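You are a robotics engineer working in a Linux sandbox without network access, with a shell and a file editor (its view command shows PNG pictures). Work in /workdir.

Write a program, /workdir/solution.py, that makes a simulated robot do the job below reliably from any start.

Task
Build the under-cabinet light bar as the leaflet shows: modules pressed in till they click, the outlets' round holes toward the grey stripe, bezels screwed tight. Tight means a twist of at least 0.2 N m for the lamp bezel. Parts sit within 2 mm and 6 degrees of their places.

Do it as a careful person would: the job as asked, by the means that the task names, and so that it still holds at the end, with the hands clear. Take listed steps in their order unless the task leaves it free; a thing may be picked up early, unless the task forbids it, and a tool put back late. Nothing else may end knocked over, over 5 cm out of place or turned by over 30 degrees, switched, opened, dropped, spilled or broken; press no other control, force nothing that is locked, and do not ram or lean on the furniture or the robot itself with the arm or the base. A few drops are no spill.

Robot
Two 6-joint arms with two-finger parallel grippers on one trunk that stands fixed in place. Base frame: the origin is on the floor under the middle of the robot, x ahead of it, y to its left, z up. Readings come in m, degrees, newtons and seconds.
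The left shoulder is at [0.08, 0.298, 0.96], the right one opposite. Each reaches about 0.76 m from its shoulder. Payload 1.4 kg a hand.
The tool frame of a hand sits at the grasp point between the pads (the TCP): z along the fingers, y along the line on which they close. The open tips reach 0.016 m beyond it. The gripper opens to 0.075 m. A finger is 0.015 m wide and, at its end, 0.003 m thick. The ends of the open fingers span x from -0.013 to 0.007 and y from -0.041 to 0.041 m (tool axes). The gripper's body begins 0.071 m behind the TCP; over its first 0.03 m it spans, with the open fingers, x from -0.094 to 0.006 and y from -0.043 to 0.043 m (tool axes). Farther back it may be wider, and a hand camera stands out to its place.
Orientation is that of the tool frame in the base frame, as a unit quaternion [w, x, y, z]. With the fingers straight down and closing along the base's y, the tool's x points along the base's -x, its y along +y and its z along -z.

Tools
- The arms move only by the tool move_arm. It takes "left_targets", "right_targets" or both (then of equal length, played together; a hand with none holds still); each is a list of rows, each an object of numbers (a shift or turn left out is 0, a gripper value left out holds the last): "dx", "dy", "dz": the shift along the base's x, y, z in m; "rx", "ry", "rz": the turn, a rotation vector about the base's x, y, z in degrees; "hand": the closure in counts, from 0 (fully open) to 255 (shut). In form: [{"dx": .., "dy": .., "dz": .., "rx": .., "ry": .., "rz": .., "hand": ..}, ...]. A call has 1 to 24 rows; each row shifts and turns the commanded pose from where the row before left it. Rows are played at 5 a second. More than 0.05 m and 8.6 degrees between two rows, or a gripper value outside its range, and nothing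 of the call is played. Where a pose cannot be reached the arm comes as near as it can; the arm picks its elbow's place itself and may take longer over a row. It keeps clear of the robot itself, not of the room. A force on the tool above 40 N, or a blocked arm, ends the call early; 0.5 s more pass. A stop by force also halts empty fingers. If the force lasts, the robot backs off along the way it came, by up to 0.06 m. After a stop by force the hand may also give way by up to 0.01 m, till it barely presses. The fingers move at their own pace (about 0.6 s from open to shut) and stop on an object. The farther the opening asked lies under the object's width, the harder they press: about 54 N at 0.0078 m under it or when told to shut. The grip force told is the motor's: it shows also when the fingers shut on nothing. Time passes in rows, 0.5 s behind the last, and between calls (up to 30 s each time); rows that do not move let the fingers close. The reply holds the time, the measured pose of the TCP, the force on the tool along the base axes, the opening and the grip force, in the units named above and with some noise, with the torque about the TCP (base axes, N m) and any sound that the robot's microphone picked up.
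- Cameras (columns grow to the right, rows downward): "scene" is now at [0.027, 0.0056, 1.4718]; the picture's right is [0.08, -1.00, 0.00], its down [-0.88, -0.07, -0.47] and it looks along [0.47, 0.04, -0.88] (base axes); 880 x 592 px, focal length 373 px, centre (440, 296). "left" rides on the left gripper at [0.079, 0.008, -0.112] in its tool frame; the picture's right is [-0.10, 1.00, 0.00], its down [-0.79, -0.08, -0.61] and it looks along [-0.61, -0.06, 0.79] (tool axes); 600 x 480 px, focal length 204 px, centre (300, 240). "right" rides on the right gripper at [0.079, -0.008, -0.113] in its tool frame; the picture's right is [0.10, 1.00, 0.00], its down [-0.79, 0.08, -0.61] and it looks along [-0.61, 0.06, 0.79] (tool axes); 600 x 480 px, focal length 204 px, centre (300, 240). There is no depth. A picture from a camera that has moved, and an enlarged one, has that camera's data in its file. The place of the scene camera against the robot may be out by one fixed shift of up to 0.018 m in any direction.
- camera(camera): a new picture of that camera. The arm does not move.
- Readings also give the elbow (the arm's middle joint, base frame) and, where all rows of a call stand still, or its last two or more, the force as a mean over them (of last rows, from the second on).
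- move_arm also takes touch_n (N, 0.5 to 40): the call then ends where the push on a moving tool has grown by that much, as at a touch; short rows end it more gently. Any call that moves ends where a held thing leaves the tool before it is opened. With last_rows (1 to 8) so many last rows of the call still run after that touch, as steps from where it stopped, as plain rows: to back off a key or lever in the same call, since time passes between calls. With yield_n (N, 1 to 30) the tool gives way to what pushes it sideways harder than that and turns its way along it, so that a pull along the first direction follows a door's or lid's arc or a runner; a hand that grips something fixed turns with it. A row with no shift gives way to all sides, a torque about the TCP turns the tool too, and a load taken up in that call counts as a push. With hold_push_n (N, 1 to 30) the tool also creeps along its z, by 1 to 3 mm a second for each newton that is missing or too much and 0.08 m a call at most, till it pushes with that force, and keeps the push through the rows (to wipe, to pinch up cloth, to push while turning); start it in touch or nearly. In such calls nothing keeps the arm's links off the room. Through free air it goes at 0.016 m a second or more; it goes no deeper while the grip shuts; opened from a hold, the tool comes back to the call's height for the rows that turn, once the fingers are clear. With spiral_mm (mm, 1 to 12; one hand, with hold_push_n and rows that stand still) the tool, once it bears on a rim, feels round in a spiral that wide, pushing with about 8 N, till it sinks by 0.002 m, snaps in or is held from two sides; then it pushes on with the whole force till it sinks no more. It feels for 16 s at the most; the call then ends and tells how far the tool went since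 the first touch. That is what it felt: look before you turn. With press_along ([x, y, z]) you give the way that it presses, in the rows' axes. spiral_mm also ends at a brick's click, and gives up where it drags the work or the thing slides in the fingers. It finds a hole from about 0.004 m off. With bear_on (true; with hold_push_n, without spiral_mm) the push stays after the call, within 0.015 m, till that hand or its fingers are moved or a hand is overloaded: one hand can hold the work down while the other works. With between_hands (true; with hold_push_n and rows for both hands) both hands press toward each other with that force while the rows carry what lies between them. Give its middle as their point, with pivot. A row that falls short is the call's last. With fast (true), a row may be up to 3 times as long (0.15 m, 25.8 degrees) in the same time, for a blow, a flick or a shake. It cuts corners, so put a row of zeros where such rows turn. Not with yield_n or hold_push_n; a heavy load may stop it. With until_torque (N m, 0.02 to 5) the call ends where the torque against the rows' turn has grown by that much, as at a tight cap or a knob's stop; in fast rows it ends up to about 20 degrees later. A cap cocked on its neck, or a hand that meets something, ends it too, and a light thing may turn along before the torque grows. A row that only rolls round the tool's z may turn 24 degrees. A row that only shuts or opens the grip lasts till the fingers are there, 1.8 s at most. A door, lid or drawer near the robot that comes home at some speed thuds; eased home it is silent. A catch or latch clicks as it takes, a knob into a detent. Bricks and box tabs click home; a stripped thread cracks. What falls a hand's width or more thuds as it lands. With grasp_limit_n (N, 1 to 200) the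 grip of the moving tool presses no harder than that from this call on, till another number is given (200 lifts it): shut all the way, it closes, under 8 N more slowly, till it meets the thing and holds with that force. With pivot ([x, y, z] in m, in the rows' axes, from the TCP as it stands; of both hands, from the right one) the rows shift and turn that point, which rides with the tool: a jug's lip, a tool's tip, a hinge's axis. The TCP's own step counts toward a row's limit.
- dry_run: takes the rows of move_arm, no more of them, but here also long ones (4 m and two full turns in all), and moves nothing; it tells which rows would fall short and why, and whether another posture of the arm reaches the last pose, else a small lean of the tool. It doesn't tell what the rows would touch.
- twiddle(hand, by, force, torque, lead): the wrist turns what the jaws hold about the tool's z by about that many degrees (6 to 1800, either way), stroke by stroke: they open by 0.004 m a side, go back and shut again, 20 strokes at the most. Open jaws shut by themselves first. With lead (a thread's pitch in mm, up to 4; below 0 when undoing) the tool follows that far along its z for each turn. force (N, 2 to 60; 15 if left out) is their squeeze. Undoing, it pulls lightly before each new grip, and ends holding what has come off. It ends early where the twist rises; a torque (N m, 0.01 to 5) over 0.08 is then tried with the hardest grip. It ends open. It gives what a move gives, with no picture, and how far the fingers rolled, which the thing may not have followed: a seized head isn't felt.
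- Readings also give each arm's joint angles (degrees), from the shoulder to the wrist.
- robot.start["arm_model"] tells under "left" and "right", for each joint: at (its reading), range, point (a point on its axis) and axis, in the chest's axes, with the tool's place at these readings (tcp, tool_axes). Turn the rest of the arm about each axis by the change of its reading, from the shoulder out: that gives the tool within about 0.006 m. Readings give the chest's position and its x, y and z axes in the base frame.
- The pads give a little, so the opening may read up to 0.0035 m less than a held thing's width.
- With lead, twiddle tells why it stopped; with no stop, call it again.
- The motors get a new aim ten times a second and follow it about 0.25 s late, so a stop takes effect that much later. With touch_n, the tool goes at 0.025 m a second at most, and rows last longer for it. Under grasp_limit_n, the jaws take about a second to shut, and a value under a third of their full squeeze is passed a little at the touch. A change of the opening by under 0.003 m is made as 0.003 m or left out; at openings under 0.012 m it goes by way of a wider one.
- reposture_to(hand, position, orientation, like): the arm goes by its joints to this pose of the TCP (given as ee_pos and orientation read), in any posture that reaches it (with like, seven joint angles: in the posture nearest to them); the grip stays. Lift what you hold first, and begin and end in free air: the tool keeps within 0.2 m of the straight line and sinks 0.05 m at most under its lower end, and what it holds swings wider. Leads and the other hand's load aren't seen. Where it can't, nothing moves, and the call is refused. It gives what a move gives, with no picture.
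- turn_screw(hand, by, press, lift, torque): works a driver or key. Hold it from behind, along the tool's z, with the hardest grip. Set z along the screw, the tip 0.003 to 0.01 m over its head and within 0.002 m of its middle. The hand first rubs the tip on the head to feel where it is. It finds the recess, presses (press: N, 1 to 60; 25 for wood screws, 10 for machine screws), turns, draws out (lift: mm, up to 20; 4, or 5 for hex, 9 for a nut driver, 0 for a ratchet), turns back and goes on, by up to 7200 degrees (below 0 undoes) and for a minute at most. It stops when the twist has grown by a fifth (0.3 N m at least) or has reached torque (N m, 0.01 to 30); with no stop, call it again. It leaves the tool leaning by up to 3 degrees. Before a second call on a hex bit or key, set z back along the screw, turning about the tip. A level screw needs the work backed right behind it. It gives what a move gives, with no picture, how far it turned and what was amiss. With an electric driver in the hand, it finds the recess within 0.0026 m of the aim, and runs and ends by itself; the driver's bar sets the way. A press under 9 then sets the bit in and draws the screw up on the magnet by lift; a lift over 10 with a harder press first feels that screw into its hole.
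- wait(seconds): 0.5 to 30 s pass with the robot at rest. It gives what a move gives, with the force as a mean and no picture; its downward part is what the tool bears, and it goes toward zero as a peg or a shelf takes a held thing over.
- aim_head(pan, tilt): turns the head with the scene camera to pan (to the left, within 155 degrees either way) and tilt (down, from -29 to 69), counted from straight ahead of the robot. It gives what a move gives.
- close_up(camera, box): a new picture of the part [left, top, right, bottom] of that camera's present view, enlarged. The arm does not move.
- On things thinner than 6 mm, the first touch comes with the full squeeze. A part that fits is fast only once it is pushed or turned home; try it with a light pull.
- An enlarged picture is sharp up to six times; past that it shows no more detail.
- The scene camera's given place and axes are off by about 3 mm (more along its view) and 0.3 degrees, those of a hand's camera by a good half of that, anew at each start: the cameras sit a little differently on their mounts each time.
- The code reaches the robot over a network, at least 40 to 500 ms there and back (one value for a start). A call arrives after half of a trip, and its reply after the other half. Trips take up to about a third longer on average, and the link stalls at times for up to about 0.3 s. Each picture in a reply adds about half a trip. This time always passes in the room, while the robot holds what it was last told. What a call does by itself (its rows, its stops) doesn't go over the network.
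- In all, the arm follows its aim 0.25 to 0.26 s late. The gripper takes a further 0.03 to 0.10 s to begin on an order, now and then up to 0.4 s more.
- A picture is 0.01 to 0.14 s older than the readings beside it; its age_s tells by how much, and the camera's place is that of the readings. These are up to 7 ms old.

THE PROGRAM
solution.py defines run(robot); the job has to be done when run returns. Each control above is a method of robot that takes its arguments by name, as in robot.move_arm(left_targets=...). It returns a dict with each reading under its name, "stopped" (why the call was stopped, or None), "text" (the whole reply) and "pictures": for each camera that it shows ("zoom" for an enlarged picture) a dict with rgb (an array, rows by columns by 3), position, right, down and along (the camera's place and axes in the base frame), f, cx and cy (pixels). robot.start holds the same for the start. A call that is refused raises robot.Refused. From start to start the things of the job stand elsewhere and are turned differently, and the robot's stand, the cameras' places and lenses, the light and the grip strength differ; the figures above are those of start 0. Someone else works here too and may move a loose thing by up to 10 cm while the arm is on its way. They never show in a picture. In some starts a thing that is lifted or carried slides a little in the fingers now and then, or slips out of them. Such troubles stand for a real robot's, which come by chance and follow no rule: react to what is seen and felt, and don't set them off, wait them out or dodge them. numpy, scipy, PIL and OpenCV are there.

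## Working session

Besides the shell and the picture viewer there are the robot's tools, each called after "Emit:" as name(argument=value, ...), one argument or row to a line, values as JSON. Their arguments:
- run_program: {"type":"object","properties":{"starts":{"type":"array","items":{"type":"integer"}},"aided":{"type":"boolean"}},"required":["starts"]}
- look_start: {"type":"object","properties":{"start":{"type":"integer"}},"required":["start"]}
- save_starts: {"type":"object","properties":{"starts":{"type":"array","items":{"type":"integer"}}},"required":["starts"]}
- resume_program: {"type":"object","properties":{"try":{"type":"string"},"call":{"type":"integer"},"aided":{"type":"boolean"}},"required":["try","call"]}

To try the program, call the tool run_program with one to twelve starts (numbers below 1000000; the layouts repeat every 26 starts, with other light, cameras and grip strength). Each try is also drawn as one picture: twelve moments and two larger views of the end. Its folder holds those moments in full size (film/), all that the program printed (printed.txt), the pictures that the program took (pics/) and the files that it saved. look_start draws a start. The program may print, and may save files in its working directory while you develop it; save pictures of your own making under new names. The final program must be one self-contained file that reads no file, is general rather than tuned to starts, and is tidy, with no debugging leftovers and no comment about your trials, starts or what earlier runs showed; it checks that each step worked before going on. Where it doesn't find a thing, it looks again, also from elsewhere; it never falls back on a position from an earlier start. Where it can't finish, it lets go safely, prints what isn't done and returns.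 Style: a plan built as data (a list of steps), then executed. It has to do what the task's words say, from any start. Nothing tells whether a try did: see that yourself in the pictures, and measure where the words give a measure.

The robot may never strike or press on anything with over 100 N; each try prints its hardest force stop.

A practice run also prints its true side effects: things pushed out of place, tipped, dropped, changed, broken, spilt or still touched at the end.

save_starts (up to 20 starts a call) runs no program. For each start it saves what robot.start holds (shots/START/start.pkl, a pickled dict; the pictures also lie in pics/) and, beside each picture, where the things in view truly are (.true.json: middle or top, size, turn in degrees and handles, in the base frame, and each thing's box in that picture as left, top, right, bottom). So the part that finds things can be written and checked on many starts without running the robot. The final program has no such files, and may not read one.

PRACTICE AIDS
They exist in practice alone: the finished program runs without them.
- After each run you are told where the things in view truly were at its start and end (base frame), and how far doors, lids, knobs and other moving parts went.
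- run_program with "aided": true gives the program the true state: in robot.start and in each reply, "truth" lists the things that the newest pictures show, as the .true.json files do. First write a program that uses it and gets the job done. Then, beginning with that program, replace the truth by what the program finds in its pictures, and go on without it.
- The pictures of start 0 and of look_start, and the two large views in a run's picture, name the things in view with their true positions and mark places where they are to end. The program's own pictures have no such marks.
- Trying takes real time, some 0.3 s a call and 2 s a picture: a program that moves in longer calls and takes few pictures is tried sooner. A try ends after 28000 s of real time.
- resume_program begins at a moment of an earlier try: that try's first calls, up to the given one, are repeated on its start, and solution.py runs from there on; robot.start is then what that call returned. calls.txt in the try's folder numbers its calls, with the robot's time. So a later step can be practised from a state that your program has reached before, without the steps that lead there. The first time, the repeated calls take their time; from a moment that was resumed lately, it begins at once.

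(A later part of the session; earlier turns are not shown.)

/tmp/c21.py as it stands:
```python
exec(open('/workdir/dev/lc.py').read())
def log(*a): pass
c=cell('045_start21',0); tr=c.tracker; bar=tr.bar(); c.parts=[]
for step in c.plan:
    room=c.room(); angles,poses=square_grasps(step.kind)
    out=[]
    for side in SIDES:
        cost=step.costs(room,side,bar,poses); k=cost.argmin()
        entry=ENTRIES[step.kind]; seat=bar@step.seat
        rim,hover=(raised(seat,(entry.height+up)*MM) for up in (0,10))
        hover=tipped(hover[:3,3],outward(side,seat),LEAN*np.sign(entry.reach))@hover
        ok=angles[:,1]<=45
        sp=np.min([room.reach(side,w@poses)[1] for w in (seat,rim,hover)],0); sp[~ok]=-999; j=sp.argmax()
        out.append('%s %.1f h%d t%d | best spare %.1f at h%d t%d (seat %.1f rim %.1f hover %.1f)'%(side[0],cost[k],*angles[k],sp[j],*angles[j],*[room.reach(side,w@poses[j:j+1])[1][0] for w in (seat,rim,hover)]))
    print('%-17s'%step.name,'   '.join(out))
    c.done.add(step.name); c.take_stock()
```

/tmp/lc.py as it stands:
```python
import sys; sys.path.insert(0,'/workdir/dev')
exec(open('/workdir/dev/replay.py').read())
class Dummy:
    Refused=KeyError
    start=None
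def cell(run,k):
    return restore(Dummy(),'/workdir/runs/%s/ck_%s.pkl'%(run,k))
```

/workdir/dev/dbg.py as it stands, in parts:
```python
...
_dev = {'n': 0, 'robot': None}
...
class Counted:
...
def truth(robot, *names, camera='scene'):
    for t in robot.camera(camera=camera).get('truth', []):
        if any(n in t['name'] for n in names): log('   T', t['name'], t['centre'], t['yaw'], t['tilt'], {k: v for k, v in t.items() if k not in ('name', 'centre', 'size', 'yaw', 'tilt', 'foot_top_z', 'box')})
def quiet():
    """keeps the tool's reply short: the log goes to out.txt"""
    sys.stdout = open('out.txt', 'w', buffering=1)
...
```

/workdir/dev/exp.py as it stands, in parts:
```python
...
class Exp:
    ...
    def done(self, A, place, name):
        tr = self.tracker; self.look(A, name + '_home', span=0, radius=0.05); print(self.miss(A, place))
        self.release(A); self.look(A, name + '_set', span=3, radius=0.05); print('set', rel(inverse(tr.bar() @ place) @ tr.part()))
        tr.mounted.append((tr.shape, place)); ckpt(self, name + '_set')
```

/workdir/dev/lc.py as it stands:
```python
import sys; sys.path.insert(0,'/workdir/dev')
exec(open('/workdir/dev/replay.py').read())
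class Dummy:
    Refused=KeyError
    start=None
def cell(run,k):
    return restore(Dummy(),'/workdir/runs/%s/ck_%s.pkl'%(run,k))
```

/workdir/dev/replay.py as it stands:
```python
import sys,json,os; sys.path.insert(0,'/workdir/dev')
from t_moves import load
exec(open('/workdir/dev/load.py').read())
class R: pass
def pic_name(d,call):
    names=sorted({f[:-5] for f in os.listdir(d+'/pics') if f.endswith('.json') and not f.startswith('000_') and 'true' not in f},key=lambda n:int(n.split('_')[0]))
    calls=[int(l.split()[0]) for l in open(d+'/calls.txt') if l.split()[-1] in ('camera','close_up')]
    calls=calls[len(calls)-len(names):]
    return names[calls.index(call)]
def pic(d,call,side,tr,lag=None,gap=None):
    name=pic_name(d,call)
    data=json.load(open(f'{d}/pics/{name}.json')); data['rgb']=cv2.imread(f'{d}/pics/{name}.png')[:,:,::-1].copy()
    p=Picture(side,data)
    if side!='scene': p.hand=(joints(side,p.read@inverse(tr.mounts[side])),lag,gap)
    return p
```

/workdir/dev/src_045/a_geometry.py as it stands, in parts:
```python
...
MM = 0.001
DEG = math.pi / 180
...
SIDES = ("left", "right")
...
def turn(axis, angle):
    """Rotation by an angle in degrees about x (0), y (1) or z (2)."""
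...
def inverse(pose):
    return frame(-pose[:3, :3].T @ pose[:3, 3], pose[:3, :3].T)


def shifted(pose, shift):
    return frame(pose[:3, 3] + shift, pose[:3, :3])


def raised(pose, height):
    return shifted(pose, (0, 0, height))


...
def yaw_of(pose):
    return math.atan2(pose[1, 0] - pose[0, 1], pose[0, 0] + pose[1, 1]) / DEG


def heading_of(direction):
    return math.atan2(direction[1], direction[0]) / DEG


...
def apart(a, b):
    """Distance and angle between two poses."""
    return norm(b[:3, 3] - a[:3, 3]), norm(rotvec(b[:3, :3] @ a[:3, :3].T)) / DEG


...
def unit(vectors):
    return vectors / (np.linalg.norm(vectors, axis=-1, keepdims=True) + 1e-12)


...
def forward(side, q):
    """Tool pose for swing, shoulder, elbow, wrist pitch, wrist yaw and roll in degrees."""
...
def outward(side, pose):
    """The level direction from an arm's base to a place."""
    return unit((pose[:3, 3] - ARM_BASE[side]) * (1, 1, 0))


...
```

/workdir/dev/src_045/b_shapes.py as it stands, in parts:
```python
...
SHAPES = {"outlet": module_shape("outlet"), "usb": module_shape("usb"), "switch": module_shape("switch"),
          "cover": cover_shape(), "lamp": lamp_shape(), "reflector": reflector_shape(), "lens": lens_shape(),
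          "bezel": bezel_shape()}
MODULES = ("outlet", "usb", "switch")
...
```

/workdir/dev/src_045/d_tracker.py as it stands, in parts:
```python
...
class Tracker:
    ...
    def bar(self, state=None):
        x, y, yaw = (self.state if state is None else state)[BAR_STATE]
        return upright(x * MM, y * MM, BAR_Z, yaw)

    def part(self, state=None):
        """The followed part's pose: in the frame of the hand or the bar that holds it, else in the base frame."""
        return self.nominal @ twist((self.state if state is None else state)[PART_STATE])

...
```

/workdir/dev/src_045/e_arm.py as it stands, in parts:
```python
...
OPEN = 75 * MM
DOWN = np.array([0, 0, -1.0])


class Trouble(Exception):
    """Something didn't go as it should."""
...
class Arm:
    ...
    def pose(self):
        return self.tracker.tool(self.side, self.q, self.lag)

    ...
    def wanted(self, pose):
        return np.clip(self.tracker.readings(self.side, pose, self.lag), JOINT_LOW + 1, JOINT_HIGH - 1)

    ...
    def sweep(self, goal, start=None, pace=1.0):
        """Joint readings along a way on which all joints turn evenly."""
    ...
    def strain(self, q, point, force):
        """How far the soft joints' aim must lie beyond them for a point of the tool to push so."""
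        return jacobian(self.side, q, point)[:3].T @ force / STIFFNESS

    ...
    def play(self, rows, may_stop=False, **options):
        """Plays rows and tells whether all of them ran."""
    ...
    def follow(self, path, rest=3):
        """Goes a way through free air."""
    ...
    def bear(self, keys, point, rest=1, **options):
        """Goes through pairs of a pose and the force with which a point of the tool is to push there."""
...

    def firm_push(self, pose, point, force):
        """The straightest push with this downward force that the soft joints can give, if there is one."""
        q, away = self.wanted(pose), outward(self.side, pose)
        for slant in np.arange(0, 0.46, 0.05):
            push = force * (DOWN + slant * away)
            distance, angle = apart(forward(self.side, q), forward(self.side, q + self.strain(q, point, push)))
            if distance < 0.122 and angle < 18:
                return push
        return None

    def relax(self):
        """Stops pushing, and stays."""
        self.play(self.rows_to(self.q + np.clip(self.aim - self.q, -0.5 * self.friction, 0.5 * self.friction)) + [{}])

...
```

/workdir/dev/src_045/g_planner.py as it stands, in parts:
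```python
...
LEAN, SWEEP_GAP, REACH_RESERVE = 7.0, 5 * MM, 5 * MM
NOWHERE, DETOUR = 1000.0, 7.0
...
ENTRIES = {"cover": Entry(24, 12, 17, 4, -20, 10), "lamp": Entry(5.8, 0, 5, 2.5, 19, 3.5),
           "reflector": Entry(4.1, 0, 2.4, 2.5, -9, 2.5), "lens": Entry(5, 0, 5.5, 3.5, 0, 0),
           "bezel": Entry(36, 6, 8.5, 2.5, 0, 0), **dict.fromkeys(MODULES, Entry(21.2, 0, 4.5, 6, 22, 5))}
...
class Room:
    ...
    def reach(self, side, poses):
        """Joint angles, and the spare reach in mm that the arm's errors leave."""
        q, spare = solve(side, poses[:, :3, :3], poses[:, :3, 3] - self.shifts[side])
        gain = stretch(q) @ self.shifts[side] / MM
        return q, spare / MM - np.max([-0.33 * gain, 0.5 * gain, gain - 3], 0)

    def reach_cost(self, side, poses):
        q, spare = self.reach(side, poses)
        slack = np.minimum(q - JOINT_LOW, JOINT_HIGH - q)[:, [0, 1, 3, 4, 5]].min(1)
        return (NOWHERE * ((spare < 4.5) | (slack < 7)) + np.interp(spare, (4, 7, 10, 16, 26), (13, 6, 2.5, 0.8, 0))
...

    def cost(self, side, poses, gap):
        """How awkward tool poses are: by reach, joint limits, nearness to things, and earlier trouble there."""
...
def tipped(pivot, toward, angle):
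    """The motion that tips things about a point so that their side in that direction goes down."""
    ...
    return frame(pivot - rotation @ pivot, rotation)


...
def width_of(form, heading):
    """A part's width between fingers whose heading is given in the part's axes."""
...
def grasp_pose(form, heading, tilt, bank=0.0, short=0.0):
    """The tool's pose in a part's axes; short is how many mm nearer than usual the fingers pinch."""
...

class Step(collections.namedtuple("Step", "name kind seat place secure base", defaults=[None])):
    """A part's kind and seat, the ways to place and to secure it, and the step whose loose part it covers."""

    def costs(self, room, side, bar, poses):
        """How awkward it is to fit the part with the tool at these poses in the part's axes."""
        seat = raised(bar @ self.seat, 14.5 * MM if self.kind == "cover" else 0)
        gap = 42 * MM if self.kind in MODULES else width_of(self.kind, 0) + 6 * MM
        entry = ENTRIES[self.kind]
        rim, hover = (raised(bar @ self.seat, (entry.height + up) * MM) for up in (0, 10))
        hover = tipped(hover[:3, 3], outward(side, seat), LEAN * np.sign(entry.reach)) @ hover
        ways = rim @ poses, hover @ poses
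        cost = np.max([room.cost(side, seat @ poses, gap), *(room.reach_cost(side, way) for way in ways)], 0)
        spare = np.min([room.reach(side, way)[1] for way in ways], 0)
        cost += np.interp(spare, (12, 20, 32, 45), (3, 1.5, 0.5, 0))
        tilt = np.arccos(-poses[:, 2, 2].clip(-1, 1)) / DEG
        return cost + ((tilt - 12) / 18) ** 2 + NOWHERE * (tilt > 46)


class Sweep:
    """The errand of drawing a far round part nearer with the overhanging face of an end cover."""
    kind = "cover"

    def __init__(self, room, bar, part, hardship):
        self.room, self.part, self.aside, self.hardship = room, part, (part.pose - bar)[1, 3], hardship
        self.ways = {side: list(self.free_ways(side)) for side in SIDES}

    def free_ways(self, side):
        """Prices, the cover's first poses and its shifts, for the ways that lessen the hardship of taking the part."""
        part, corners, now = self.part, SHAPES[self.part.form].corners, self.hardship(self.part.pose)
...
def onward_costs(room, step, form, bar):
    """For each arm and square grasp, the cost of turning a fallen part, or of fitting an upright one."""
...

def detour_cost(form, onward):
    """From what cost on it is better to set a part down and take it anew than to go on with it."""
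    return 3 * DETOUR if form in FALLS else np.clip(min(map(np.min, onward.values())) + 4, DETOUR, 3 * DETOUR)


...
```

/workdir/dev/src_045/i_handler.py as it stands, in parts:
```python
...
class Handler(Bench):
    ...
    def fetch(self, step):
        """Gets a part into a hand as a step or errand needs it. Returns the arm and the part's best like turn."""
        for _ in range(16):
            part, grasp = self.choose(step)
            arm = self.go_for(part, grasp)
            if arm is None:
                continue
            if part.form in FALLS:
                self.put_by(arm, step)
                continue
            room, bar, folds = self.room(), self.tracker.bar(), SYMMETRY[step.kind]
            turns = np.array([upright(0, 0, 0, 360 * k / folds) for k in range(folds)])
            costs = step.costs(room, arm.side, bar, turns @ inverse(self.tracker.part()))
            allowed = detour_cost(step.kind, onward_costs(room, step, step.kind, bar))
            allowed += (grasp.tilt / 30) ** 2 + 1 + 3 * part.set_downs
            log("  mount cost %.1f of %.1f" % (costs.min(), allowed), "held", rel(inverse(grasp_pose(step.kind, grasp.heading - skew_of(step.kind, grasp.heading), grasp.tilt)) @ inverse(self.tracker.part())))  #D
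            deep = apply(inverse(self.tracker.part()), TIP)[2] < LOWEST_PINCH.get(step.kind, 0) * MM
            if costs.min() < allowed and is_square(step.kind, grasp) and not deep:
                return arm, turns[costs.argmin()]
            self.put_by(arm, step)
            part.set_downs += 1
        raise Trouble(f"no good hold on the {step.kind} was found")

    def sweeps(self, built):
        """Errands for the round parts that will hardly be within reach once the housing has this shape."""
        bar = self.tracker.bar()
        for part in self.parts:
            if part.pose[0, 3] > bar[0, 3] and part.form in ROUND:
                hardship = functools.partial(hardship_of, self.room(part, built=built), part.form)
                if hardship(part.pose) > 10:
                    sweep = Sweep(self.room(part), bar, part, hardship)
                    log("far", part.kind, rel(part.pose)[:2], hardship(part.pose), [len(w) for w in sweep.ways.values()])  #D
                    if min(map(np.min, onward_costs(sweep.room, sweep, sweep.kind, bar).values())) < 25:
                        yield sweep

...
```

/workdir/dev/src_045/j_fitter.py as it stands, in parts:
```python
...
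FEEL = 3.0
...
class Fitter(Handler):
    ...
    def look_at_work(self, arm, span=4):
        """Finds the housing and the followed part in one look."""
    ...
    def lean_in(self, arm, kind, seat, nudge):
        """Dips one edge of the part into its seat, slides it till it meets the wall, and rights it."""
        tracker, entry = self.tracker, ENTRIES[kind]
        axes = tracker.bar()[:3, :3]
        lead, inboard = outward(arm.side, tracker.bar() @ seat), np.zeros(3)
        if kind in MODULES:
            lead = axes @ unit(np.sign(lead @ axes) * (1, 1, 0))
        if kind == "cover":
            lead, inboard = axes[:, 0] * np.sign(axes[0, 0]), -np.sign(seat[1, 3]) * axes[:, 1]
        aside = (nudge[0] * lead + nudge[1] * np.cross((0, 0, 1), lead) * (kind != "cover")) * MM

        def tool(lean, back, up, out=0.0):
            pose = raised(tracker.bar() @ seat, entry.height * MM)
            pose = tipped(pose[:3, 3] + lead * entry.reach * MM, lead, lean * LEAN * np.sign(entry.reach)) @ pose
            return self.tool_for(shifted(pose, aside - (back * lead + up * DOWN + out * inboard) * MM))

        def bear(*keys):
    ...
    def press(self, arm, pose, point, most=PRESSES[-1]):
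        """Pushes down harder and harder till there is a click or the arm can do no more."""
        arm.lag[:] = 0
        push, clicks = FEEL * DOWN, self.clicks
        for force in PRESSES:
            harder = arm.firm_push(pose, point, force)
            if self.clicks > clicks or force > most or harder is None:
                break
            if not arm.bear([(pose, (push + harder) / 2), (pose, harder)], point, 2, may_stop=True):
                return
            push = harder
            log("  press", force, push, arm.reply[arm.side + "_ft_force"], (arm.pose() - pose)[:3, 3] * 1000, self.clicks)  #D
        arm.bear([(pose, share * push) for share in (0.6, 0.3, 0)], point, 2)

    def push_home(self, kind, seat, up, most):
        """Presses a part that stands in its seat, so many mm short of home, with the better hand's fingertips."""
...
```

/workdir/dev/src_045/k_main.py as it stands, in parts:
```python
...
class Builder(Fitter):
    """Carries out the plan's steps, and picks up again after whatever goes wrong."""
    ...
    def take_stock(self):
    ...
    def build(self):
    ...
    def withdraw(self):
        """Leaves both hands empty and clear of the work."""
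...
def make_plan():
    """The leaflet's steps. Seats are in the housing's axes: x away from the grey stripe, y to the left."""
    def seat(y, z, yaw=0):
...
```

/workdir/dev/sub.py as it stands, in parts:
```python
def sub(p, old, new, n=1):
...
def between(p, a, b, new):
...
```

```bash
cd /workdir && cat > /tmp/c21b.py <<'E'
exec(open('/workdir/dev/lc.py').read())
def log(*a): pass
def most(arm,pose,point):
    best=0
    for f in np.arange(8,40,0.5):
        p=arm.firm_push(pose,point,f)
        if p is None: break
        best=f; bp=p
    return best,np.round(bp,1)
for run,names in (('045_start21',('second outlet','USB module','switch','middle lamp')),('042_start62',('second outlet','USB module','middle lamp')),('044_start17',('second outlet','middle lamp')),('041_start7',('USB module','middle lamp'))):
  c=cell(run,0); tr=c.tracker; bar=tr.bar(); c.parts=[]; print(run)
  for step in c.plan:
    if step.name in names:
      room=c.room(); seat=bar@step.seat; entry=ENTRIES[step.kind]
      for side in SIDES:
        away=outward(side,seat)
        for tilt in (36,42,45,48,51):
            h=180 if step.kind in MODULES else heading_of(away)-yaw_of(seat)
            g=grasp_pose(step.kind,h,tilt)[None]
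            s0=room.reach(side,seat@g)[1][0]
            if s0<0: continue
            out=[]
            leads=[unit(np.array([1,np.sign(away[1]),0])),np.array([1.,0,0]),unit(np.array([1,-np.sign(away[1]),0]))] if step.kind in MODULES else [away]
            for lead in leads:
                for up in (14,-2):
                    p=raised(seat,entry.height*MM); p=tipped(p[:3,3]+lead*entry.reach*MM,lead,LEAN)@p
                    p=shifted(p,-((entry.back if up>0 else 0)*lead+up*DOWN)*MM)
                    out.append('%.0f'%room.reach(side,p@g)[1][0])
                out.append('|')
            print('  ',step.name,side,tilt,'seat %.0f'%s0,'cost %.1f'%room.cost(side,seat@g,42*MM)[0],*out,'force',*most(c.arms[side],seat@g[0],inverse(g[0])[:3,3]))
    c.done.add(step.name); c.take_stock()
E
python /tmp/c21b.py; grep -h "press" runs/04[2-4]_start*/out.txt | awk '{print $3, $NF}' | sort | uniq -c | sort -k2n | head -40
```

```text
045_start21
   second outlet left 36 seat 34 cost 0.5 2 -0 | 1 -1 | 17 18 | force 24.5 [ 10.3  -4.  -24.5]
   second outlet left 42 seat 57 cost 0.5 26 24 | 25 24 | 40 41 | force 22.0 [  9.2  -3.6 -22. ]
   second outlet left 45 seat 68 cost 0.5 38 36 | 37 35 | 52 53 | force 21.0 [  8.8  -3.4 -21. ]
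   second outlet left 48 seat 79 cost 0.5 50 48 | 49 47 | 64 64 | force 20.0 [  8.4  -3.3 -20. ]
   second outlet left 51 seat 89 cost 0.5 62 59 | 61 59 | 75 76 | force 19.0 [  8.   -3.1 -19. ]
   USB module left 45 seat 2 cost 1013.1 -30 -32 | -27 -28 | -9 -8 | force 18.5 [  7.1  -4.3 -18.5]
   USB module left 48 seat 12 cost 2.1 -18 -21 | -15 -17 | 1 3 | force 17.5 [  6.7  -4.1 -17.5]
   USB module left 51 seat 21 cost 0.4 -7 -10 | -5 -6 | 12 13 | force 17.0 [  6.5  -4.  -17. ]
   USB module right 42 seat 10 cost 2.5 -21 -23 | -21 -23 | -5 -4 | force 25.0 [ 10.2   4.7 -25. ]
   USB module right 45 seat 21 cost 0.4 -9 -12 | -9 -11 | 6 7 | force 24.0 [  9.8   4.5 -24. ]
   USB module right 48 seat 32 cost 0.0 3 0 | 3 1 | 18 18 | force 23.0 [  9.4   4.4 -23. ]
   USB module right 51 seat 42 cost 0.0 15 12 | 14 12 | 29 30 | force 21.5 [  8.8   4.1 -21.5]
   switch right 36 seat 8 cost 5.6 -24 -26 | -26 -27 | -11 -10 | force 29.0 [ 12.2   4.6 -29. ]
   switch right 42 seat 31 cost 0.5 0 -2 | -1 -3 | 13 14 | force 27.0 [ 11.4   4.3 -27. ]
   switch right 45 seat 42 cost 0.5 12 10 | 11 9 | 25 26 | force 25.5 [ 10.7   4.1 -25.5]
   switch right 48 seat 53 cost 0.5 25 22 | 23 21 | 37 38 | force 24.0 [ 10.1   3.8 -24. ]
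   switch right 51 seat 64 cost 0.5 37 34 | 35 33 | 49 49 | force 22.5 [  9.5   3.6 -22.5]
   middle lamp left 36 seat 16 cost 0.8 -16 -16 | force 21.0 [  8.5  -4.2 -21. ]
   middle lamp left 42 seat 41 cost 0.0 10 9 | force 19.0 [  7.7  -3.8 -19. ]
   middle lamp left 45 seat 53 cost 0.0 23 22 | force 18.0 [  7.3  -3.6 -18. ]
   middle lamp left 48 seat 64 cost 0.0 36 34 | force 17.0 [  6.9  -3.4 -17. ]
   middle lamp left 51 seat 76 cost 0.0 48 47 | force 16.0 [  6.5  -3.2 -16. ]
   middle lamp right 45 seat 6 cost 8.8 -24 -25 | force 20.0 [  7.8   4.4 -20. ]
   middle lamp right 48 seat 18 cost 0.7 -11 -12 | force 19.0 [  7.4   4.2 -19. ]
   middle lamp right 51 seat 29 cost 0.0 2 -0 | force 18.0 [  7.   4. -18.]
042_start62
   second outlet left 36 seat 19 cost 1.1 -14 -16 | -13 -14 | 4 6 | force 32.5 [ 12.9  -6.8 -32.5]
   second outlet left 42 seat 42 cost 0.6 9 7 | 11 9 | 27 28 | force 30.0 [ 11.9  -6.3 -30. ]
   second outlet left 45 seat 52 cost 0.6 21 19 | 22 21 | 38 39 | force 28.5 [ 11.3  -6.  -28.5]
   second outlet left 48 seat 63 cost 0.5 33 30 | 34 32 | 49 51 | force 27.0 [ 10.7  -5.7 -27. ]
   second outlet left 51 seat 73 cost 0.5 44 42 | 45 43 | 60 62 | force 25.5 [ 10.1  -5.4 -25.5]
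   second outlet right 36 seat 9 cost 4.3 -25 -27 | -22 -23 | -3 -1 | force 26.5 [ 10.    6.5 -26.5]
   second outlet right 42 seat 30 cost 0.6 -3 -6 | 0 -1 | 18 20 | force 24.5 [  9.2   6.  -24.5]
   second outlet right 45 seat 40 cost 0.6 8 5 | 11 10 | 29 31 | force 23.5 [  8.9   5.8 -23.5]
   second outlet right 48 seat 49 cost 0.6 19 16 | 22 21 | 39 41 | force 22.5 [  8.5   5.5 -22.5]
   second outlet right 51 seat 59 cost 0.6 30 27 | 33 31 | 49 51 | force 21.5 [  8.1   5.3 -21.5]
   USB module right 36 seat 75 cost 0.0 41 40 | 41 40 | 57 58 | force 33.5 [ 14.    5.7 -33.5]
   USB module right 42 seat 98 cost 0.0 66 64 | 65 64 | 81 82 | force 29.5 [ 12.3   5.  -29.5]
   USB module right 45 seat 108 cost 0.0 78 76 | 77 76 | 92 93 | force 27.5 [ 11.5   4.7 -27.5]
   USB module right 48 seat 119 cost 0.0 90 88 | 89 88 | 104 105 | force 26.0 [ 10.8   4.4 -26. ]
   USB module right 51 seat 130 cost 0.0 102 100 | 101 99 | 115 116 | force 24.0 [ 10.    4.1 -24. ]
   middle lamp left 36 seat 1 cost 1013.0 -31 -32 | force 26.5 [ 10.   -6.4 -26.5]
   middle lamp left 42 seat 26 cost 0.0 -5 -6 | force 25.0 [  9.5  -6.1 -25. ]
   middle lamp left 45 seat 37 cost 0.0 8 6 | force 23.5 [  8.9  -5.7 -23.5]
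   middle lamp left 48 seat 49 cost 0.0 20 19 | force 22.0 [  8.3  -5.3 -22. ]
   middle lamp left 51 seat 60 cost 0.0 33 31 | force 20.5 [  7.8  -5.  -20.5]
   middle lamp right 36 seat 57 cost 0.0 24 24 | force 27.5 [ 11.    5.7 -27.5]
   middle lamp right 42 seat 81 cost 0.0 50 49 | force 24.5 [  9.8   5.1 -24.5]
   middle lamp right 45 seat 93 cost 0.0 63 62 | force 23.0 [  9.2   4.8 -23. ]
   middle lamp right 48 seat 105 cost 0.0 76 75 | force 21.5 [  8.6   4.5 -21.5]
   middle lamp right 51 seat 116 cost 0.0 89 87 | force 20.0 [  8.    4.2 -20. ]
044_start17
   second outlet left 36 seat 34 cost 0.6 0 -2 | 2 1 | 19 21 | force 31.5 [ 12.6  -6.6 -31.5]
   second outlet left 42 seat 56 cost 0.6 24 21 | 25 24 | 42 43 | force 28.5 [ 11.4  -6.  -28.5]
   second outlet left 45 seat 67 cost 0.6 35 33 | 36 35 | 53 54 | force 27.0 [ 10.8  -5.6 -27. ]
   second outlet left 48 seat 77 cost 0.6 47 44 | 48 47 | 64 65 | force 25.5 [ 10.2  -5.3 -25.5]
   second outlet left 51 seat 87 cost 0.5 58 56 | 60 58 | 75 76 | force 24.0 [  9.6  -5.  -24. ]
   second outlet right 36 seat 6 cost 10.1 -29 -31 | -25 -26 | -7 -4 | force 26.5 [ 10.    6.5 -26.5]
   second outlet right 42 seat 26 cost 0.6 -7 -9 | -3 -4 | 15 17 | force 24.5 [  9.2   6.  -24.5]
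   second outlet right 45 seat 36 cost 0.6 4 2 | 7 6 | 25 27 | force 23.5 [  8.9   5.8 -23.5]
   second outlet right 48 seat 46 cost 0.6 15 13 | 18 17 | 36 37 | force 22.5 [  8.5   5.5 -22.5]
   second outlet right 51 seat 56 cost 0.6 26 23 | 29 28 | 46 48 | force 21.5 [  8.1   5.3 -21.5]
   middle lamp left 36 seat 16 cost 0.9 -17 -17 | force 25.5 [  9.7  -6.2 -25.5]
   middle lamp left 42 seat 40 cost 0.0 9 8 | force 23.0 [  8.7  -5.6 -23. ]
   middle lamp left 45 seat 52 cost 0.0 22 21 | force 21.5 [  8.2  -5.2 -21.5]
   middle lamp left 48 seat 64 cost 0.0 35 34 | force 20.5 [  7.8  -5.  -20.5]
   middle lamp left 51 seat 75 cost 0.0 48 46 | force 19.0 [  7.2  -4.6 -19. ]
   middle lamp right 36 seat 54 cost 0.0 21 20 | force 27.5 [ 11.    5.8 -27.5]
   middle lamp right 42 seat 78 cost 0.0 47 46 | force 24.5 [  9.8   5.1 -24.5]
   middle lamp right 45 seat 90 cost 0.0 60 59 | force 23.0 [  9.2   4.8 -23. ]
   middle lamp right 48 seat 102 cost 0.0 73 72 | force 21.5 [  8.6   4.5 -21.5]
   middle lamp right 51 seat 113 cost 0.0 85 84 | force 20.0 [  8.    4.2 -20. ]
041_start7
   USB module left 48 seat 4 cost 1013.1 -28 -30 | -23 -24 | -5 -3 | force 20.0 [  7.1  -5.5 -20. ]
   USB module left 51 seat 13 cost 1.7 -17 -20 | -13 -14 | 5 7 | force 19.5 [  6.9  -5.4 -19.5]
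   USB module right 36 seat 61 cost 0.0 28 26 | 27 26 | 43 44 | force 35.0 [ 14.6   5.9 -35. ]
   USB module right 42 seat 83 cost 0.0 52 50 | 51 50 | 67 68 | force 31.0 [ 12.9   5.3 -31. ]
   USB module right 45 seat 94 cost 0.0 64 62 | 63 62 | 78 79 | force 29.0 [ 12.1   4.9 -29. ]
   USB module right 48 seat 105 cost 0.0 76 74 | 75 74 | 90 91 | force 27.5 [ 11.5   4.7 -27.5]
   USB module right 51 seat 116 cost 0.0 88 86 | 87 85 | 102 102 | force 25.5 [ 10.6   4.4 -25.5]
   middle lamp left 36 seat 22 cost 0.3 -10 -11 | force 25.0 [  9.5  -6.1 -25. ]
   middle lamp left 42 seat 47 cost 0.0 16 15 | force 22.0 [  8.3  -5.3 -22. ]
   middle lamp left 45 seat 59 cost 0.0 28 27 | force 21.0 [  8.   -5.1 -21. ]
   middle lamp left 48 seat 71 cost 0.0 41 40 | force 19.5 [  7.4  -4.7 -19.5]
   middle lamp left 51 seat 82 cost 0.0 54 53 | force 18.5 [  7.   -4.5 -18.5]
   middle lamp right 36 seat 43 cost 0.0 10 10 | force 29.0 [ 11.6   6.1 -29. ]
   middle lamp right 42 seat 67 cost 0.0 36 35 | force 25.5 [ 10.2   5.3 -25.5]
   middle lamp right 45 seat 79 cost 0.0 49 48 | force 24.0 [  9.6   5.  -24. ]
   middle lamp right 48 seat 91 cost 0.0 62 61 | force 22.5 [  9.    4.7 -22.5]
   middle lamp right 51 seat 102 cost 0.0 75 73 | force 21.0 [  8.4   4.4 -21. ]
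      1 8 1
     77 8 0
      4 12 1
     74 12 0
     21 16 1
     54 16 0
     27 19 0
     28 19 1
      2 22 0
     25 22 1
      1 25 0
      1 25 1
      1 28 0
      1 31 0
```

```bash
cd /workdir && for f in runs/03[6-8]_start*/out.txt runs/04[0-4]_start*/out.txt; do echo -n "$(dirname $f | cut -c6-): "; awk '/=====/{name=$3" "$4} / press /{ if ($NF>last) printf "%s=%s  ", substr(name,1,1) substr(name,index(name," ")+1,3), $3; last=$NF} /=====/{last=0}' $f; echo; done; grep -h "blocked" runs/0[34]*_start*/out.txt | cut -c1-260 | head; grep -B3 -A12 "press 28" runs/04[2-4]_start*/out.txt | cut -c1-200 | head -50
```

```text
036_start36: fout=22  sout=19  Umod=16  s=16  
036_start37: fout=19  sout=25  Umod=19  s=19  llam=12  mlam=19  rlam=19  
036_start38: fout=19  sout=22  Umod=22  
036_start52: fout=16  sout=22  Umod=16  s=22  llam=19  mlam=22  rlam=12  
037_start26: fout=22  sout=19  Umod=16  s=25  llam=16  mlam=16  rlam=16  
037_start28: fout=16  sout=19  Umod=19  s=19  llam=16  mlam=16  rlam=16  
037_start29: fout=16  sout=16  Umod=19  s=19  llam=19  mlam=19  rlam=12  
037_start33: fout=22  sout=22  Umod=19  s=12  llam=12  mlam=19  rlam=16  
038_start59: fout=19  sout=25  Umod=16  s=22  llam=22  mlam=16  rlam=16  
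038_start62: fout=19  sout=22  Umod=22  s=19  llam=16  mlam=16  rlam=16  
038_start63: fout=22  sout=22  Umod=19  s=19  llam=19  mlam=16  rlam=19  
038_start64: fout=22  sout=16  Umod=16  s=22  llam=16  mlam=16  rlam=16  
040_start0: 
040_start10: 
040_start12: 
040_start5: 
041_start10: 
041_start12: 
041_start5: 
041_start7: 
042_start62: sout=22  Umod=22  s=16  llam=12  mlam=19  rlam=16  
042_start63: fout=19  sout=19  Umod=22  s=19  llam=19  mlam=19  rlam=22  
042_start83: fout=19  sout=22  Umod=22  s=16  llam=19  mlam=16  rlam=22  
042_start90: fout=22  sout=19  Umod=22  s=22  llam=19  mlam=19  rlam=19  
043_start13: 
043_start14: fout=22  sout=16  Umod=22  s=16  llam=16  mlam=12  rlam=16  
043_start15: fout=16  sout=22  Umod=16  s=19  llam=19  mlam=16  rlam=16  
043_start16: fout=16  sout=22  Umod=19  s=22  llam=19  mlam=19  rlam=12  
044_start17: fout=22  sout=19  Umod=25  s=19  llam=19  mlam=19  rlam=16  
044_start18: fout=19  Umod=16  s=22  llam=22  mlam=19  rlam=16  
044_start19: fout=22  sout=22  Umod=19  s=22  llam=16  mlam=22  rlam=19  
044_start39: fout=16  sout=16  Umod=22  s=19  llam=16  mlam=22  rlam=19  
1046   ** stopped in row 15 (right hand): the arm was blocked; the commanded pose is now the measured one
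right lens: the right arm was stopped: stopped in row 15 (right hand): the arm was blocked; the commanded pose is now the measured one
 239   ** stopped in row 1 (left hand): the arm was blocked (hand on something outside); the commanded pose is now the measured one
 742   ** stopped in row 4 (left hand): the arm was blocked; the commanded pose is now the measured one
 277   ** stopped in row 4 (left hand): the arm was blocked; the commanded pose is now the measured one
 814   ** stopped in row 4 (right hand): the arm was blocked; the commanded pose is now the measured one
  33   ** stopped in row 24 (left hand): the arm was blocked; the commanded pose is now the measured one
  33 TROUBLE the left arm was stopped: stopped in row 24 (left hand): the arm was blocked; the commanded pose is now the measured one
runs/042_start62/out.txt- 467   press 19 [  2.6  -1.1 -19. ] [-6.6, 3.5, 21.0] [-1.5  0.8 -1.4] 0
runs/042_start62/out.txt- 468   press 22 [  5.1  -2.2 -22. ] [-7.5, 3.8, 23.4] [-1.2  0.4 -1.9] 0
runs/042_start62/out.txt- 469   press 25 [  8.   -3.5 -25. ] [-10.9, 4.5, 26.0] [-0.9 -0.1 -2. ] 0
runs/042_start62/out.txt: 470   press 28 [ 10.3  -4.4 -28. ] [-12.8, 5.7, 27.8] [-2.2 -0.4 -7. ] 0
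runs/042_start62/out.txt- 471   press 31 [ 12.8  -5.5 -31. ] [-13.9, 5.7, 30.9] [-1.7  0.3 -7.5] 0
runs/042_start62/out.txt- 474   ** heard: snap
runs/042_start62/out.txt- 477   look 0.77 [-0.6  0.1 -0.2 -0.1 -0.3 -1. ] bar 0.90 [576.3 -29.    0.1]
runs/042_start62/out.txt- 477   sits [-0.6  0.1 -0.2 -0.1 -0.3 -1. ]
runs/042_start62/out.txt- 477 CKPT 3 t=787
runs/042_start62/out.txt- 477 ===== second outlet
runs/042_start62/out.txt- 477 choose outlet [688.4 -93.  160.1] right [ 17.3  75.  187.5  45.   10.    0. ]
runs/042_start62/out.txt- 487   look 0.90 [ 0.1  0.3 -0.1  0.   0.  -1.3] bar 0.96 [576.1 -29.6  -0. ]
runs/042_start62/out.txt- 487   sighted outlet [ 0.1  0.3 -0.1  0.   0.  -1.3] facing 0.68
runs/042_start62/out.txt- 487   settle [-0.8  3.9 19.4]
runs/042_start62/out.txt- 488   settle [-0.4 -0.9 -0.2]
runs/042_start62/out.txt- 490   look 0.87 [ 0.2  0.1 -0.2  0.   0.  -1.3]
```

```bash
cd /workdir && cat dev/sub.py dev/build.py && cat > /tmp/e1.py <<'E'
exec(open('/workdir/dev/sub.py').read())
sub('g_planner.py','''class Step(collections.namedtuple(''','''def choose_lead(room, side, kind, seat, poses):
    """For tool poses in a part's axes: the cost of the best way into its seat, and the direction to slide it in.

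    That is outward, or for a module along a diagonal; the one that points less far out needs less reach.
    """
    entry, away = ENTRIES[kind], outward(side, seat)
    rim, hover = (raised(seat, (entry.height + up) * MM) for up in (0, 10))
    leads, costs = [away], []
    if kind in MODULES:
        leads = [seat[:3, :3] @ unit(np.sign(away @ seat[:3, :3]) * (1, sign, 0)) for sign in (1, -1)]
    for lead, price in zip(leads, (0, 1.5)):
        ways = rim @ poses, tipped(hover[:3, 3], lead, LEAN * np.sign(entry.reach)) @ hover @ poses
        spare = np.min([room.reach(side, way)[1] for way in ways], 0)
        price += np.interp(spare, (12, 20, 32, 45), (3, 1.5, 0.5, 0))
        costs.append(price + np.max([room.reach_cost(side, way) for way in ways], 0))
    return np.min(costs, 0), np.array(leads)[np.argmin(costs, 0)]


class Step(collections.namedtuple(''')
between('g_planner.py','''        entry = ENTRIES[self.kind]
        rim, hover''','''

class Sweep''','''        cost = room.cost(side, seat @ poses, gap) - np.minimum(room.reach_cost(side, seat @ poses), 2)
        cost += choose_lead(room, side, self.kind, bar @ self.seat, poses)[0]
        tilt = np.arccos(-poses[:, 2, 2].clip(-1, 1)) / DEG
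        return cost + ((tilt - 12) / 18) ** 2 + np.interp(tilt, (45.5, 47, 55, 56), (0, 8, 14, NOWHERE))
''')
E
echo
```

```text
def sub(p, old, new, n=1):
    p = '/workdir/src/' + p; s = open(p).read(); assert old in s, (p, old); open(p, 'w').write(s.replace(old, new, n))
def between(p, a, b, new):
    p = '/workdir/src/' + p; s = open(p).read(); i = s.index(a); j = len(s) if b is None else s.index(b, i); open(p, 'w').write(s[:i] + new + s[j:])
"""python dev/build.py [out]  -> final file;  python dev/build.py --dev 'body of run' -> self-contained file with logs"""
import glob,re,sys
dev='--dev' in sys.argv
out=[]
for f in sorted(glob.glob('/workdir/src/[a-z]_*.py')):
    out.append(''.join(l for l in open(f) if dev or not l.rstrip().endswith('#D')).strip('\n'))
s='\n\n\n'.join(out)+'\n'
if dev:
    body=sys.argv[2] if len(sys.argv)>2 else 'full(robot)'
    s+='\n\n'+open('/workdir/dev/dbg.py').read()+'\n\ndef run(robot):\n'+''.join('    '+l+'\n' for l in body.split('\n'))
else:
    bad=re.findall(r'.*(?<![.\w])(?:log|rel|shown|keep|moves|ckpt|stash)\(.*',s); assert not bad, bad
compile(s,'solution.py','exec')
open(sys.argv[1] if len(sys.argv)>1 and not dev else '/workdir/solution.py','w').write(s); print(len(s.split('\n')),'lines')
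```

```bash
cd /workdir && cat > /tmp/e1.py <<'E'
exec(open('/workdir/dev/sub.py').read())
sub('g_planner.py','''class Step(collections.namedtuple(''','''def ways_in(room, side, kind, seat, poses):
    """The directions in which a part can slide into its seat, with their costs for tool poses in its axes.

    A module slides along one of the outward diagonals; the second is less direct, but needs less reach.
    """
    entry, leads, costs = ENTRIES[kind], [outward(side, seat)], []
    if kind in MODULES:
        leads = [seat[:3, :3] @ unit(np.sign(leads[0] @ seat[:3, :3]) * (1, sign, 0)) for sign in (1, -1)]
    gap = 42 * MM if kind in MODULES else width_of(kind, 0) + 6 * MM
    home = room.cost(side, raised(seat, 14.5 * MM if kind == "cover" else 0) @ poses, gap)
    rim, hover = (raised(seat, (entry.height + up) * MM) for up in (0, 10))
    for lead, price in zip(leads, (0, 1.5)):
        ways = rim @ poses, tipped(hover[:3, 3], lead, LEAN * np.sign(entry.reach)) @ hover @ poses
        spare = np.min([room.reach(side, way)[1] for way in ways], 0)
        costs.append(np.max([home, *(room.reach_cost(side, way) for way in ways)], 0)
                     + price + np.interp(spare, (12, 20, 32, 45), (3, 1.5, 0.5, 0)))
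    return leads, np.array(costs)


class Step(collections.namedtuple(''')
between('g_planner.py','''        seat = raised(bar @ self.seat, 14.5''','''

class Sweep''','''        _, costs = ways_in(room, side, self.kind, bar @ self.seat, poses)
        tilt = np.arccos(-poses[:, 2, 2].clip(-1, 1)) / DEG
        return costs.min(0) + ((tilt - 12) / 18) ** 2 + np.interp(tilt, (45.5, 47, 55, 56), (0, 8, 14, NOWHERE))
''')
between('j_fitter.py','''        lead, inboard = outward(arm.side''','''        if kind == "cover":
            lead, inboard''','''        leads, costs = ways_in(self.room(), arm.side, kind, tracker.bar() @ seat, inverse(tracker.part())[None])
        lead, inboard = leads[costs.argmin()], np.zeros(3)
        log("  lead", lead, costs.ravel())  #D
''')
E
python /tmp/e1.py && python /tmp/c21.py | cut -c1-200 | sed 's/| best[^)]*)//g' && grep -n "def lean_in" -A14 src/j_fitter.py
```

```text
left end cover    l 0.9 h0 t27    r 1017.0 h0 t21 
right end cover   l 1017.1 h180 t21    r 2.0 h180 t36 
first outlet      l 2.9 h180 t42    r 1017.6 h180 t21 
second outlet     l 4.3 h180 t45    r 1017.5 h180 t24 
USB module        l 22.0 h180 t54    r 17.0 h180 t48 
switch            l 1014.5 h180 t60    r 6.5 h180 t45 
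left lamp         l 2.1 h350 t36    r 1017.0 h40 t24 
middle lamp       l 5.3 h330 t45    r 23.9 h30 t54 
right lamp        l 1017.1 h320 t24    r 3.8 h10 t45 
left reflector    l 1.1 h350 t30    r 1016.4 h40 t24 
middle reflector  l 3.0 h330 t42    r 15.7 h30 t48 
right reflector   l 1011.9 h320 t60    r 2.4 h10 t39 
left lens         l 1.6 h350 t27    r 1016.6 h40 t24 
middle lens       l 4.6 h330 t42    r 18.7 h40 t51 
right lens        l 1013.5 h320 t60    r 4.2 h0 t39 
left bezel        l 1.4 h350 t33    r 1016.7 h40 t24 
middle bezel      l 3.4 h330 t42    r 17.5 h30 t51 
right bezel       l 1014.1 h320 t60    r 2.8 h10 t39 
82:    def lean_in(self, arm, kind, seat, nudge):
83-        """Dips one edge of the part into its seat, slides it till it meets the wall, and rights it."""
84-        tracker, entry = self.tracker, ENTRIES[kind]
85-        axes = tracker.bar()[:3, :3]
86-        leads, costs = ways_in(self.room(), arm.side, kind, tracker.bar() @ seat, inverse(tracker.part())[None])
87-        lead, inboard = leads[costs.argmin()], np.zeros(3)
88-        log("  lead", lead, costs.ravel())  #D
89-        if kind == "cover":
90-            lead, inboard = axes[:, 0] * np.sign(axes[0, 0]), -np.sign(seat[1, 3]) * axes[:, 1]
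91-        aside = (nudge[0] * lead + nudge[1] * np.cross((0, 0, 1), lead) * (kind != "cover")) * MM
92-
93-        def tool(lean, back, up, out=0.0):
94-            pose = raised(tracker.bar() @ seat, entry.height * MM)
95-            pose = tipped(pose[:3, 3] + lead * entry.reach * MM, lead, lean * LEAN * np.sign(entry.reach)) @ pose
96-            return self.tool_for(shifted(pose, aside - (back * lead + up * DOWN + out * inboard) * MM))
```

```bash
cd /workdir && cat > /tmp/e2.py <<'E'
exec(open('/workdir/dev/sub.py').read())
between('e_arm.py','''    def firm_push(''','''    def relax(''','''    def firm_push(self, pose, point, force):
        """The straightest push with this downward force that the soft joints can give, or else their hardest."""
        q, away = self.wanted(pose), outward(self.side, pose)
        for downward, slant in itertools.product(np.arange(force, 0, -0.5), np.linspace(0, MOST_SLANT, 13)):
            push = downward * (DOWN + slant * away)
            distance, angle = apart(forward(self.side, q), forward(self.side, q + self.strain(q, point, push)))
            if distance < 0.122 and angle < 18:
                break
        return push

''')
sub('e_arm.py','''DOWN = np.array([0, 0, -1.0])
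''','''DOWN = np.array([0, 0, -1.0])
MOST_SLANT = 0.6
''')
sub('j_fitter.py','force > most or harder is None:','force > most or (harder - push) @ DOWN < 0.4:')
sub('i_handler.py','''        """Gets a part into a hand as a step or errand needs it. Returns the arm and the part's best like turn."""
''','''        """Gets a part into a hand as a step or errand needs it. Returns the arm and the part's best like turn."""
        if least(onward_costs(self.room(*self.parts), step, step.kind, self.tracker.bar())) >= NOWHERE:
            raise Trouble(f"the place for the {step.kind} is out of reach")
''')
sub('i_handler.py','if min(map(np.min, onward_costs(sweep.room, sweep, sweep.kind, bar).values())) < 25:','if least(onward_costs(sweep.room, sweep, sweep.kind, bar)) < 25:')
sub('g_planner.py','''def detour_cost(form, onward):''','''def least(onward):
    return min(costs.min() for costs in onward.values())


def detour_cost(form, onward):''')
sub('g_planner.py','np.clip(min(map(np.min, onward.values())) + 4,','np.clip(least(onward) + 4,')
E
python /tmp/e2.py; grep -n "least" src/*.py | grep -v "least=" | head -30; sed -i 's/def least(onward)/def easiest_of(onward)/; s/np.clip(least(onward)/np.clip(easiest_of(onward)/' src/g_planner.py; sed -i 's/if least(onward_costs/if easiest_of(onward_costs/' src/i_handler.py; grep -n "easiest_of" src/*.py; python /tmp/c21b.py | head -28 | cut -c1-40,60-
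```

```text
src/a_geometry.py:131:    """Joint angles and spare reach for one or many tool poses; the elbow keeps at least this bend."""
src/d_tracker.py:230:        Returns the share of its edges that were found. Under the least share nothing is changed;
src/d_tracker.py:234:        if 0 < share < least and pictures[0].hand is not None:
src/d_tracker.py:238:        if share >= least:
src/g_planner.py:281:def least(onward):
src/g_planner.py:287:    return 3 * DETOUR if form in FALLS else np.clip(least(onward) + 4, DETOUR, 3 * DETOUR)
src/i_handler.py:267:        if least(onward_costs(self.room(*self.parts), step, step.kind, self.tracker.bar())) >= NOWHERE:
src/i_handler.py:299:                    if least(onward_costs(sweep.room, sweep, sweep.kind, bar)) < 25:
src/g_planner.py:281:def easiest_of(onward):
src/g_planner.py:287:    return 3 * DETOUR if form in FALLS else np.clip(easiest_of(onward) + 4, DETOUR, 3 * DETOUR)
src/i_handler.py:267:        if easiest_of(onward_costs(self.room(*self.parts), step, step.kind, self.tracker.bar())) >= NOWHERE:
src/i_handler.py:299:                    if easiest_of(onward_costs(sweep.room, sweep, sweep.kind, bar)) < 25:
045_start21
   second outlet left 36 seat 34 cost 0.18 | force 39.5 [ 17.3  -6.7 -31. ]
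   second outlet left 42 seat 57 cost 0.0 41 | force 39.5 [ 15.7  -6.1 -28. ]
   second outlet left 45 seat 68 cost 0.2 53 | force 39.5 [ 14.8  -5.8 -26.5]
   second outlet left 48 seat 79 cost 0.4 64 | force 39.5 [ 13.7  -5.3 -24.5]
   second outlet left 51 seat 89 cost 0.5 76 | force 39.5 [ 13.1  -5.1 -23.5]
   USB module left 45 seat 2 cost 1013.1| -9 -8 | force 39.5 [ 11.   -6.7 -21.5]
   USB module left 48 seat 12 cost 2.1 -1 3 | force 39.5 [ 10.7  -6.6 -21. ]
   USB module left 51 seat 21 cost 0.4 -13 | force 39.5 [ 10.2  -6.3 -20. ]
   USB module right 42 seat 10 cost 2.5  -5 -4 | force 39.5 [ 17.2   7.9 -31.5]
   USB module right 45 seat 21 cost 0.4  7 | force 39.5 [ 16.6   7.7 -30.5]
   USB module right 48 seat 32 cost 0.0  force 39.5 [ 15.8   7.3 -29. ]
   USB module right 51 seat 42 cost 0.0 30 | force 39.5 [ 15.    7.  -27.5]
   switch right 36 seat 8 cost 5.6 -24 --10 | force 39.5 [ 20.5   7.7 -36.5]
   switch right 42 seat 31 cost 0.5 0 -2force 39.5 [ 19.6   7.4 -35. ]
   switch right 45 seat 42 cost 0.5 12 1force 39.5 [ 18.8   7.1 -33.5]
   switch right 48 seat 53 cost 0.5 25 2 force 39.5 [ 17.7   6.7 -31.5]
   switch right 51 seat 64 cost 0.5 37 3 force 39.5 [ 16.6   6.3 -29.5]
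   middle lamp left 36 seat 16 cost 0.8 5 [ 13.7  -6.8 -25.5]
   middle lamp left 42 seat 41 cost 0.0  12.4  -6.1 -23. ]
   middle lamp left 45 seat 53 cost 0.0 [ 11.6  -5.7 -21.5]
   middle lamp left 48 seat 64 cost 0.0 [ 10.8  -5.3 -20. ]
   middle lamp left 51 seat 76 cost 0.0 [ 10.2  -5.1 -19. ]
   middle lamp right 45 seat 6 cost 8.8 5 [ 12.5   7.1 -24. ]
   middle lamp right 48 seat 18 cost 0.7.5 [ 12.3   7.  -23.5]
   middle lamp right 51 seat 29 cost 0.0[ 11.5   6.5 -22. ]
042_start62
   second outlet left 36 seat 19 cost 1. | 4 6 | force 39.5 [ 21.  -11.  -39.5]
```

```bash
cd /workdir && sed -i 's/if distance < 0.122 and angle < 18:/if distance < 0.122 and angle < 18 and norm(push) < 36:/' src/e_arm.py && cat > /tmp/body.py <<'E'
quiet()
start = int(os.getcwd().split('start')[-1])
c = Builder(Counted(robot), make_plan())
c.gather = lambda: None
names = {21: ['USB module', 'switch', 'middle lamp'], 47: ['USB module', 'middle lamp', 'middle reflector', 'middle lens', 'middle bezel']}.get(start, ['first outlet', 'second outlet', 'USB module', 'switch'])
by = {s.name: s for s in c.plan}
c.open_steps = lambda: [s for s in [by[n] for n in names] + [s for s in c.plan if s.name not in names] if s.name not in c.done]
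_dev['last'] = len(names)
plain = ways_in
def forced(room, side, kind, seat, poses):
    leads, costs = plain(room, side, kind, seat, poses)
    if start == 47 and abs(seat[1, 3] - 0.02) < 0.07 and side == ('right' if kind == 'usb' else 'left') and kind in ('usb', 'lamp'):
        costs = costs + NOWHERE
    if start not in (21, 47) and kind in MODULES:
        costs[0] += NOWHERE
        costs[1] -= 1.5
    return leads, costs
globals()['ways_in'] = forced
try:
    try:
        c.build()
    except SystemExit:
        pass
    if start == 21:
        seat = by['middle lamp'].seat
        def hard(arm, pose, point, most=0):
            away = outward(arm.side, pose)
            arm.lag[:] = 0
            push = FEEL * DOWN
            for f, s in ((12, .2), (19, .45), (22, .55), (25, .6), (26.5, .6), (28, .6), (30, .6)) if most == 1 else ((12, .3), (20, .6), (25, .75), (28, .75), (31, .75)) if most == 2 else ((12, .2), (19, .45)):
                harder = f * (DOWN + s * away)
                q = arm.wanted(pose)
                ok = arm.bear([(pose, (push + harder) / 2), (pose, harder)], point, 2, may_stop=True)
                log('HARD', f, s, apart(forward(arm.side, q), forward(arm.side, q + arm.strain(q, point, harder))), arm.reply[arm.side + '_ft_force'], (arm.pose() - pose)[:3, 3] * 1000, ok)
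                push = harder
                if not ok:
                    return
            if most == 3:
                arm.play([{}] * 24, may_stop=True, hold_push_n=30, press_along=[float(v) for v in unit(push)])
                log('HOLD', arm.reply[arm.side + '_ft_force'], (arm.pose() - pose)[:3, 3] * 1000)
                if arm.reply['stopped']:
                    return
            arm.bear([(pose, share * push) for share in (0.6, 0.3, 0)], point, 2)
        c.press = hard
        for mode in (1, 2, 3):
            c.push_home('lamp', seat, 0, mode)
            c.tracker.follow(SHAPES['lamp'], seat, np.ones(6), 'bar')
            c.look_at_work(c.arm)
            truth(c.robot, 'charger', 'lamp module')
    c.withdraw()
except BaseException:
    print(traceback.format_exc())
E
python dev/build.py --dev "$(cat /tmp/body.py)"
```

```text
2991 lines
```

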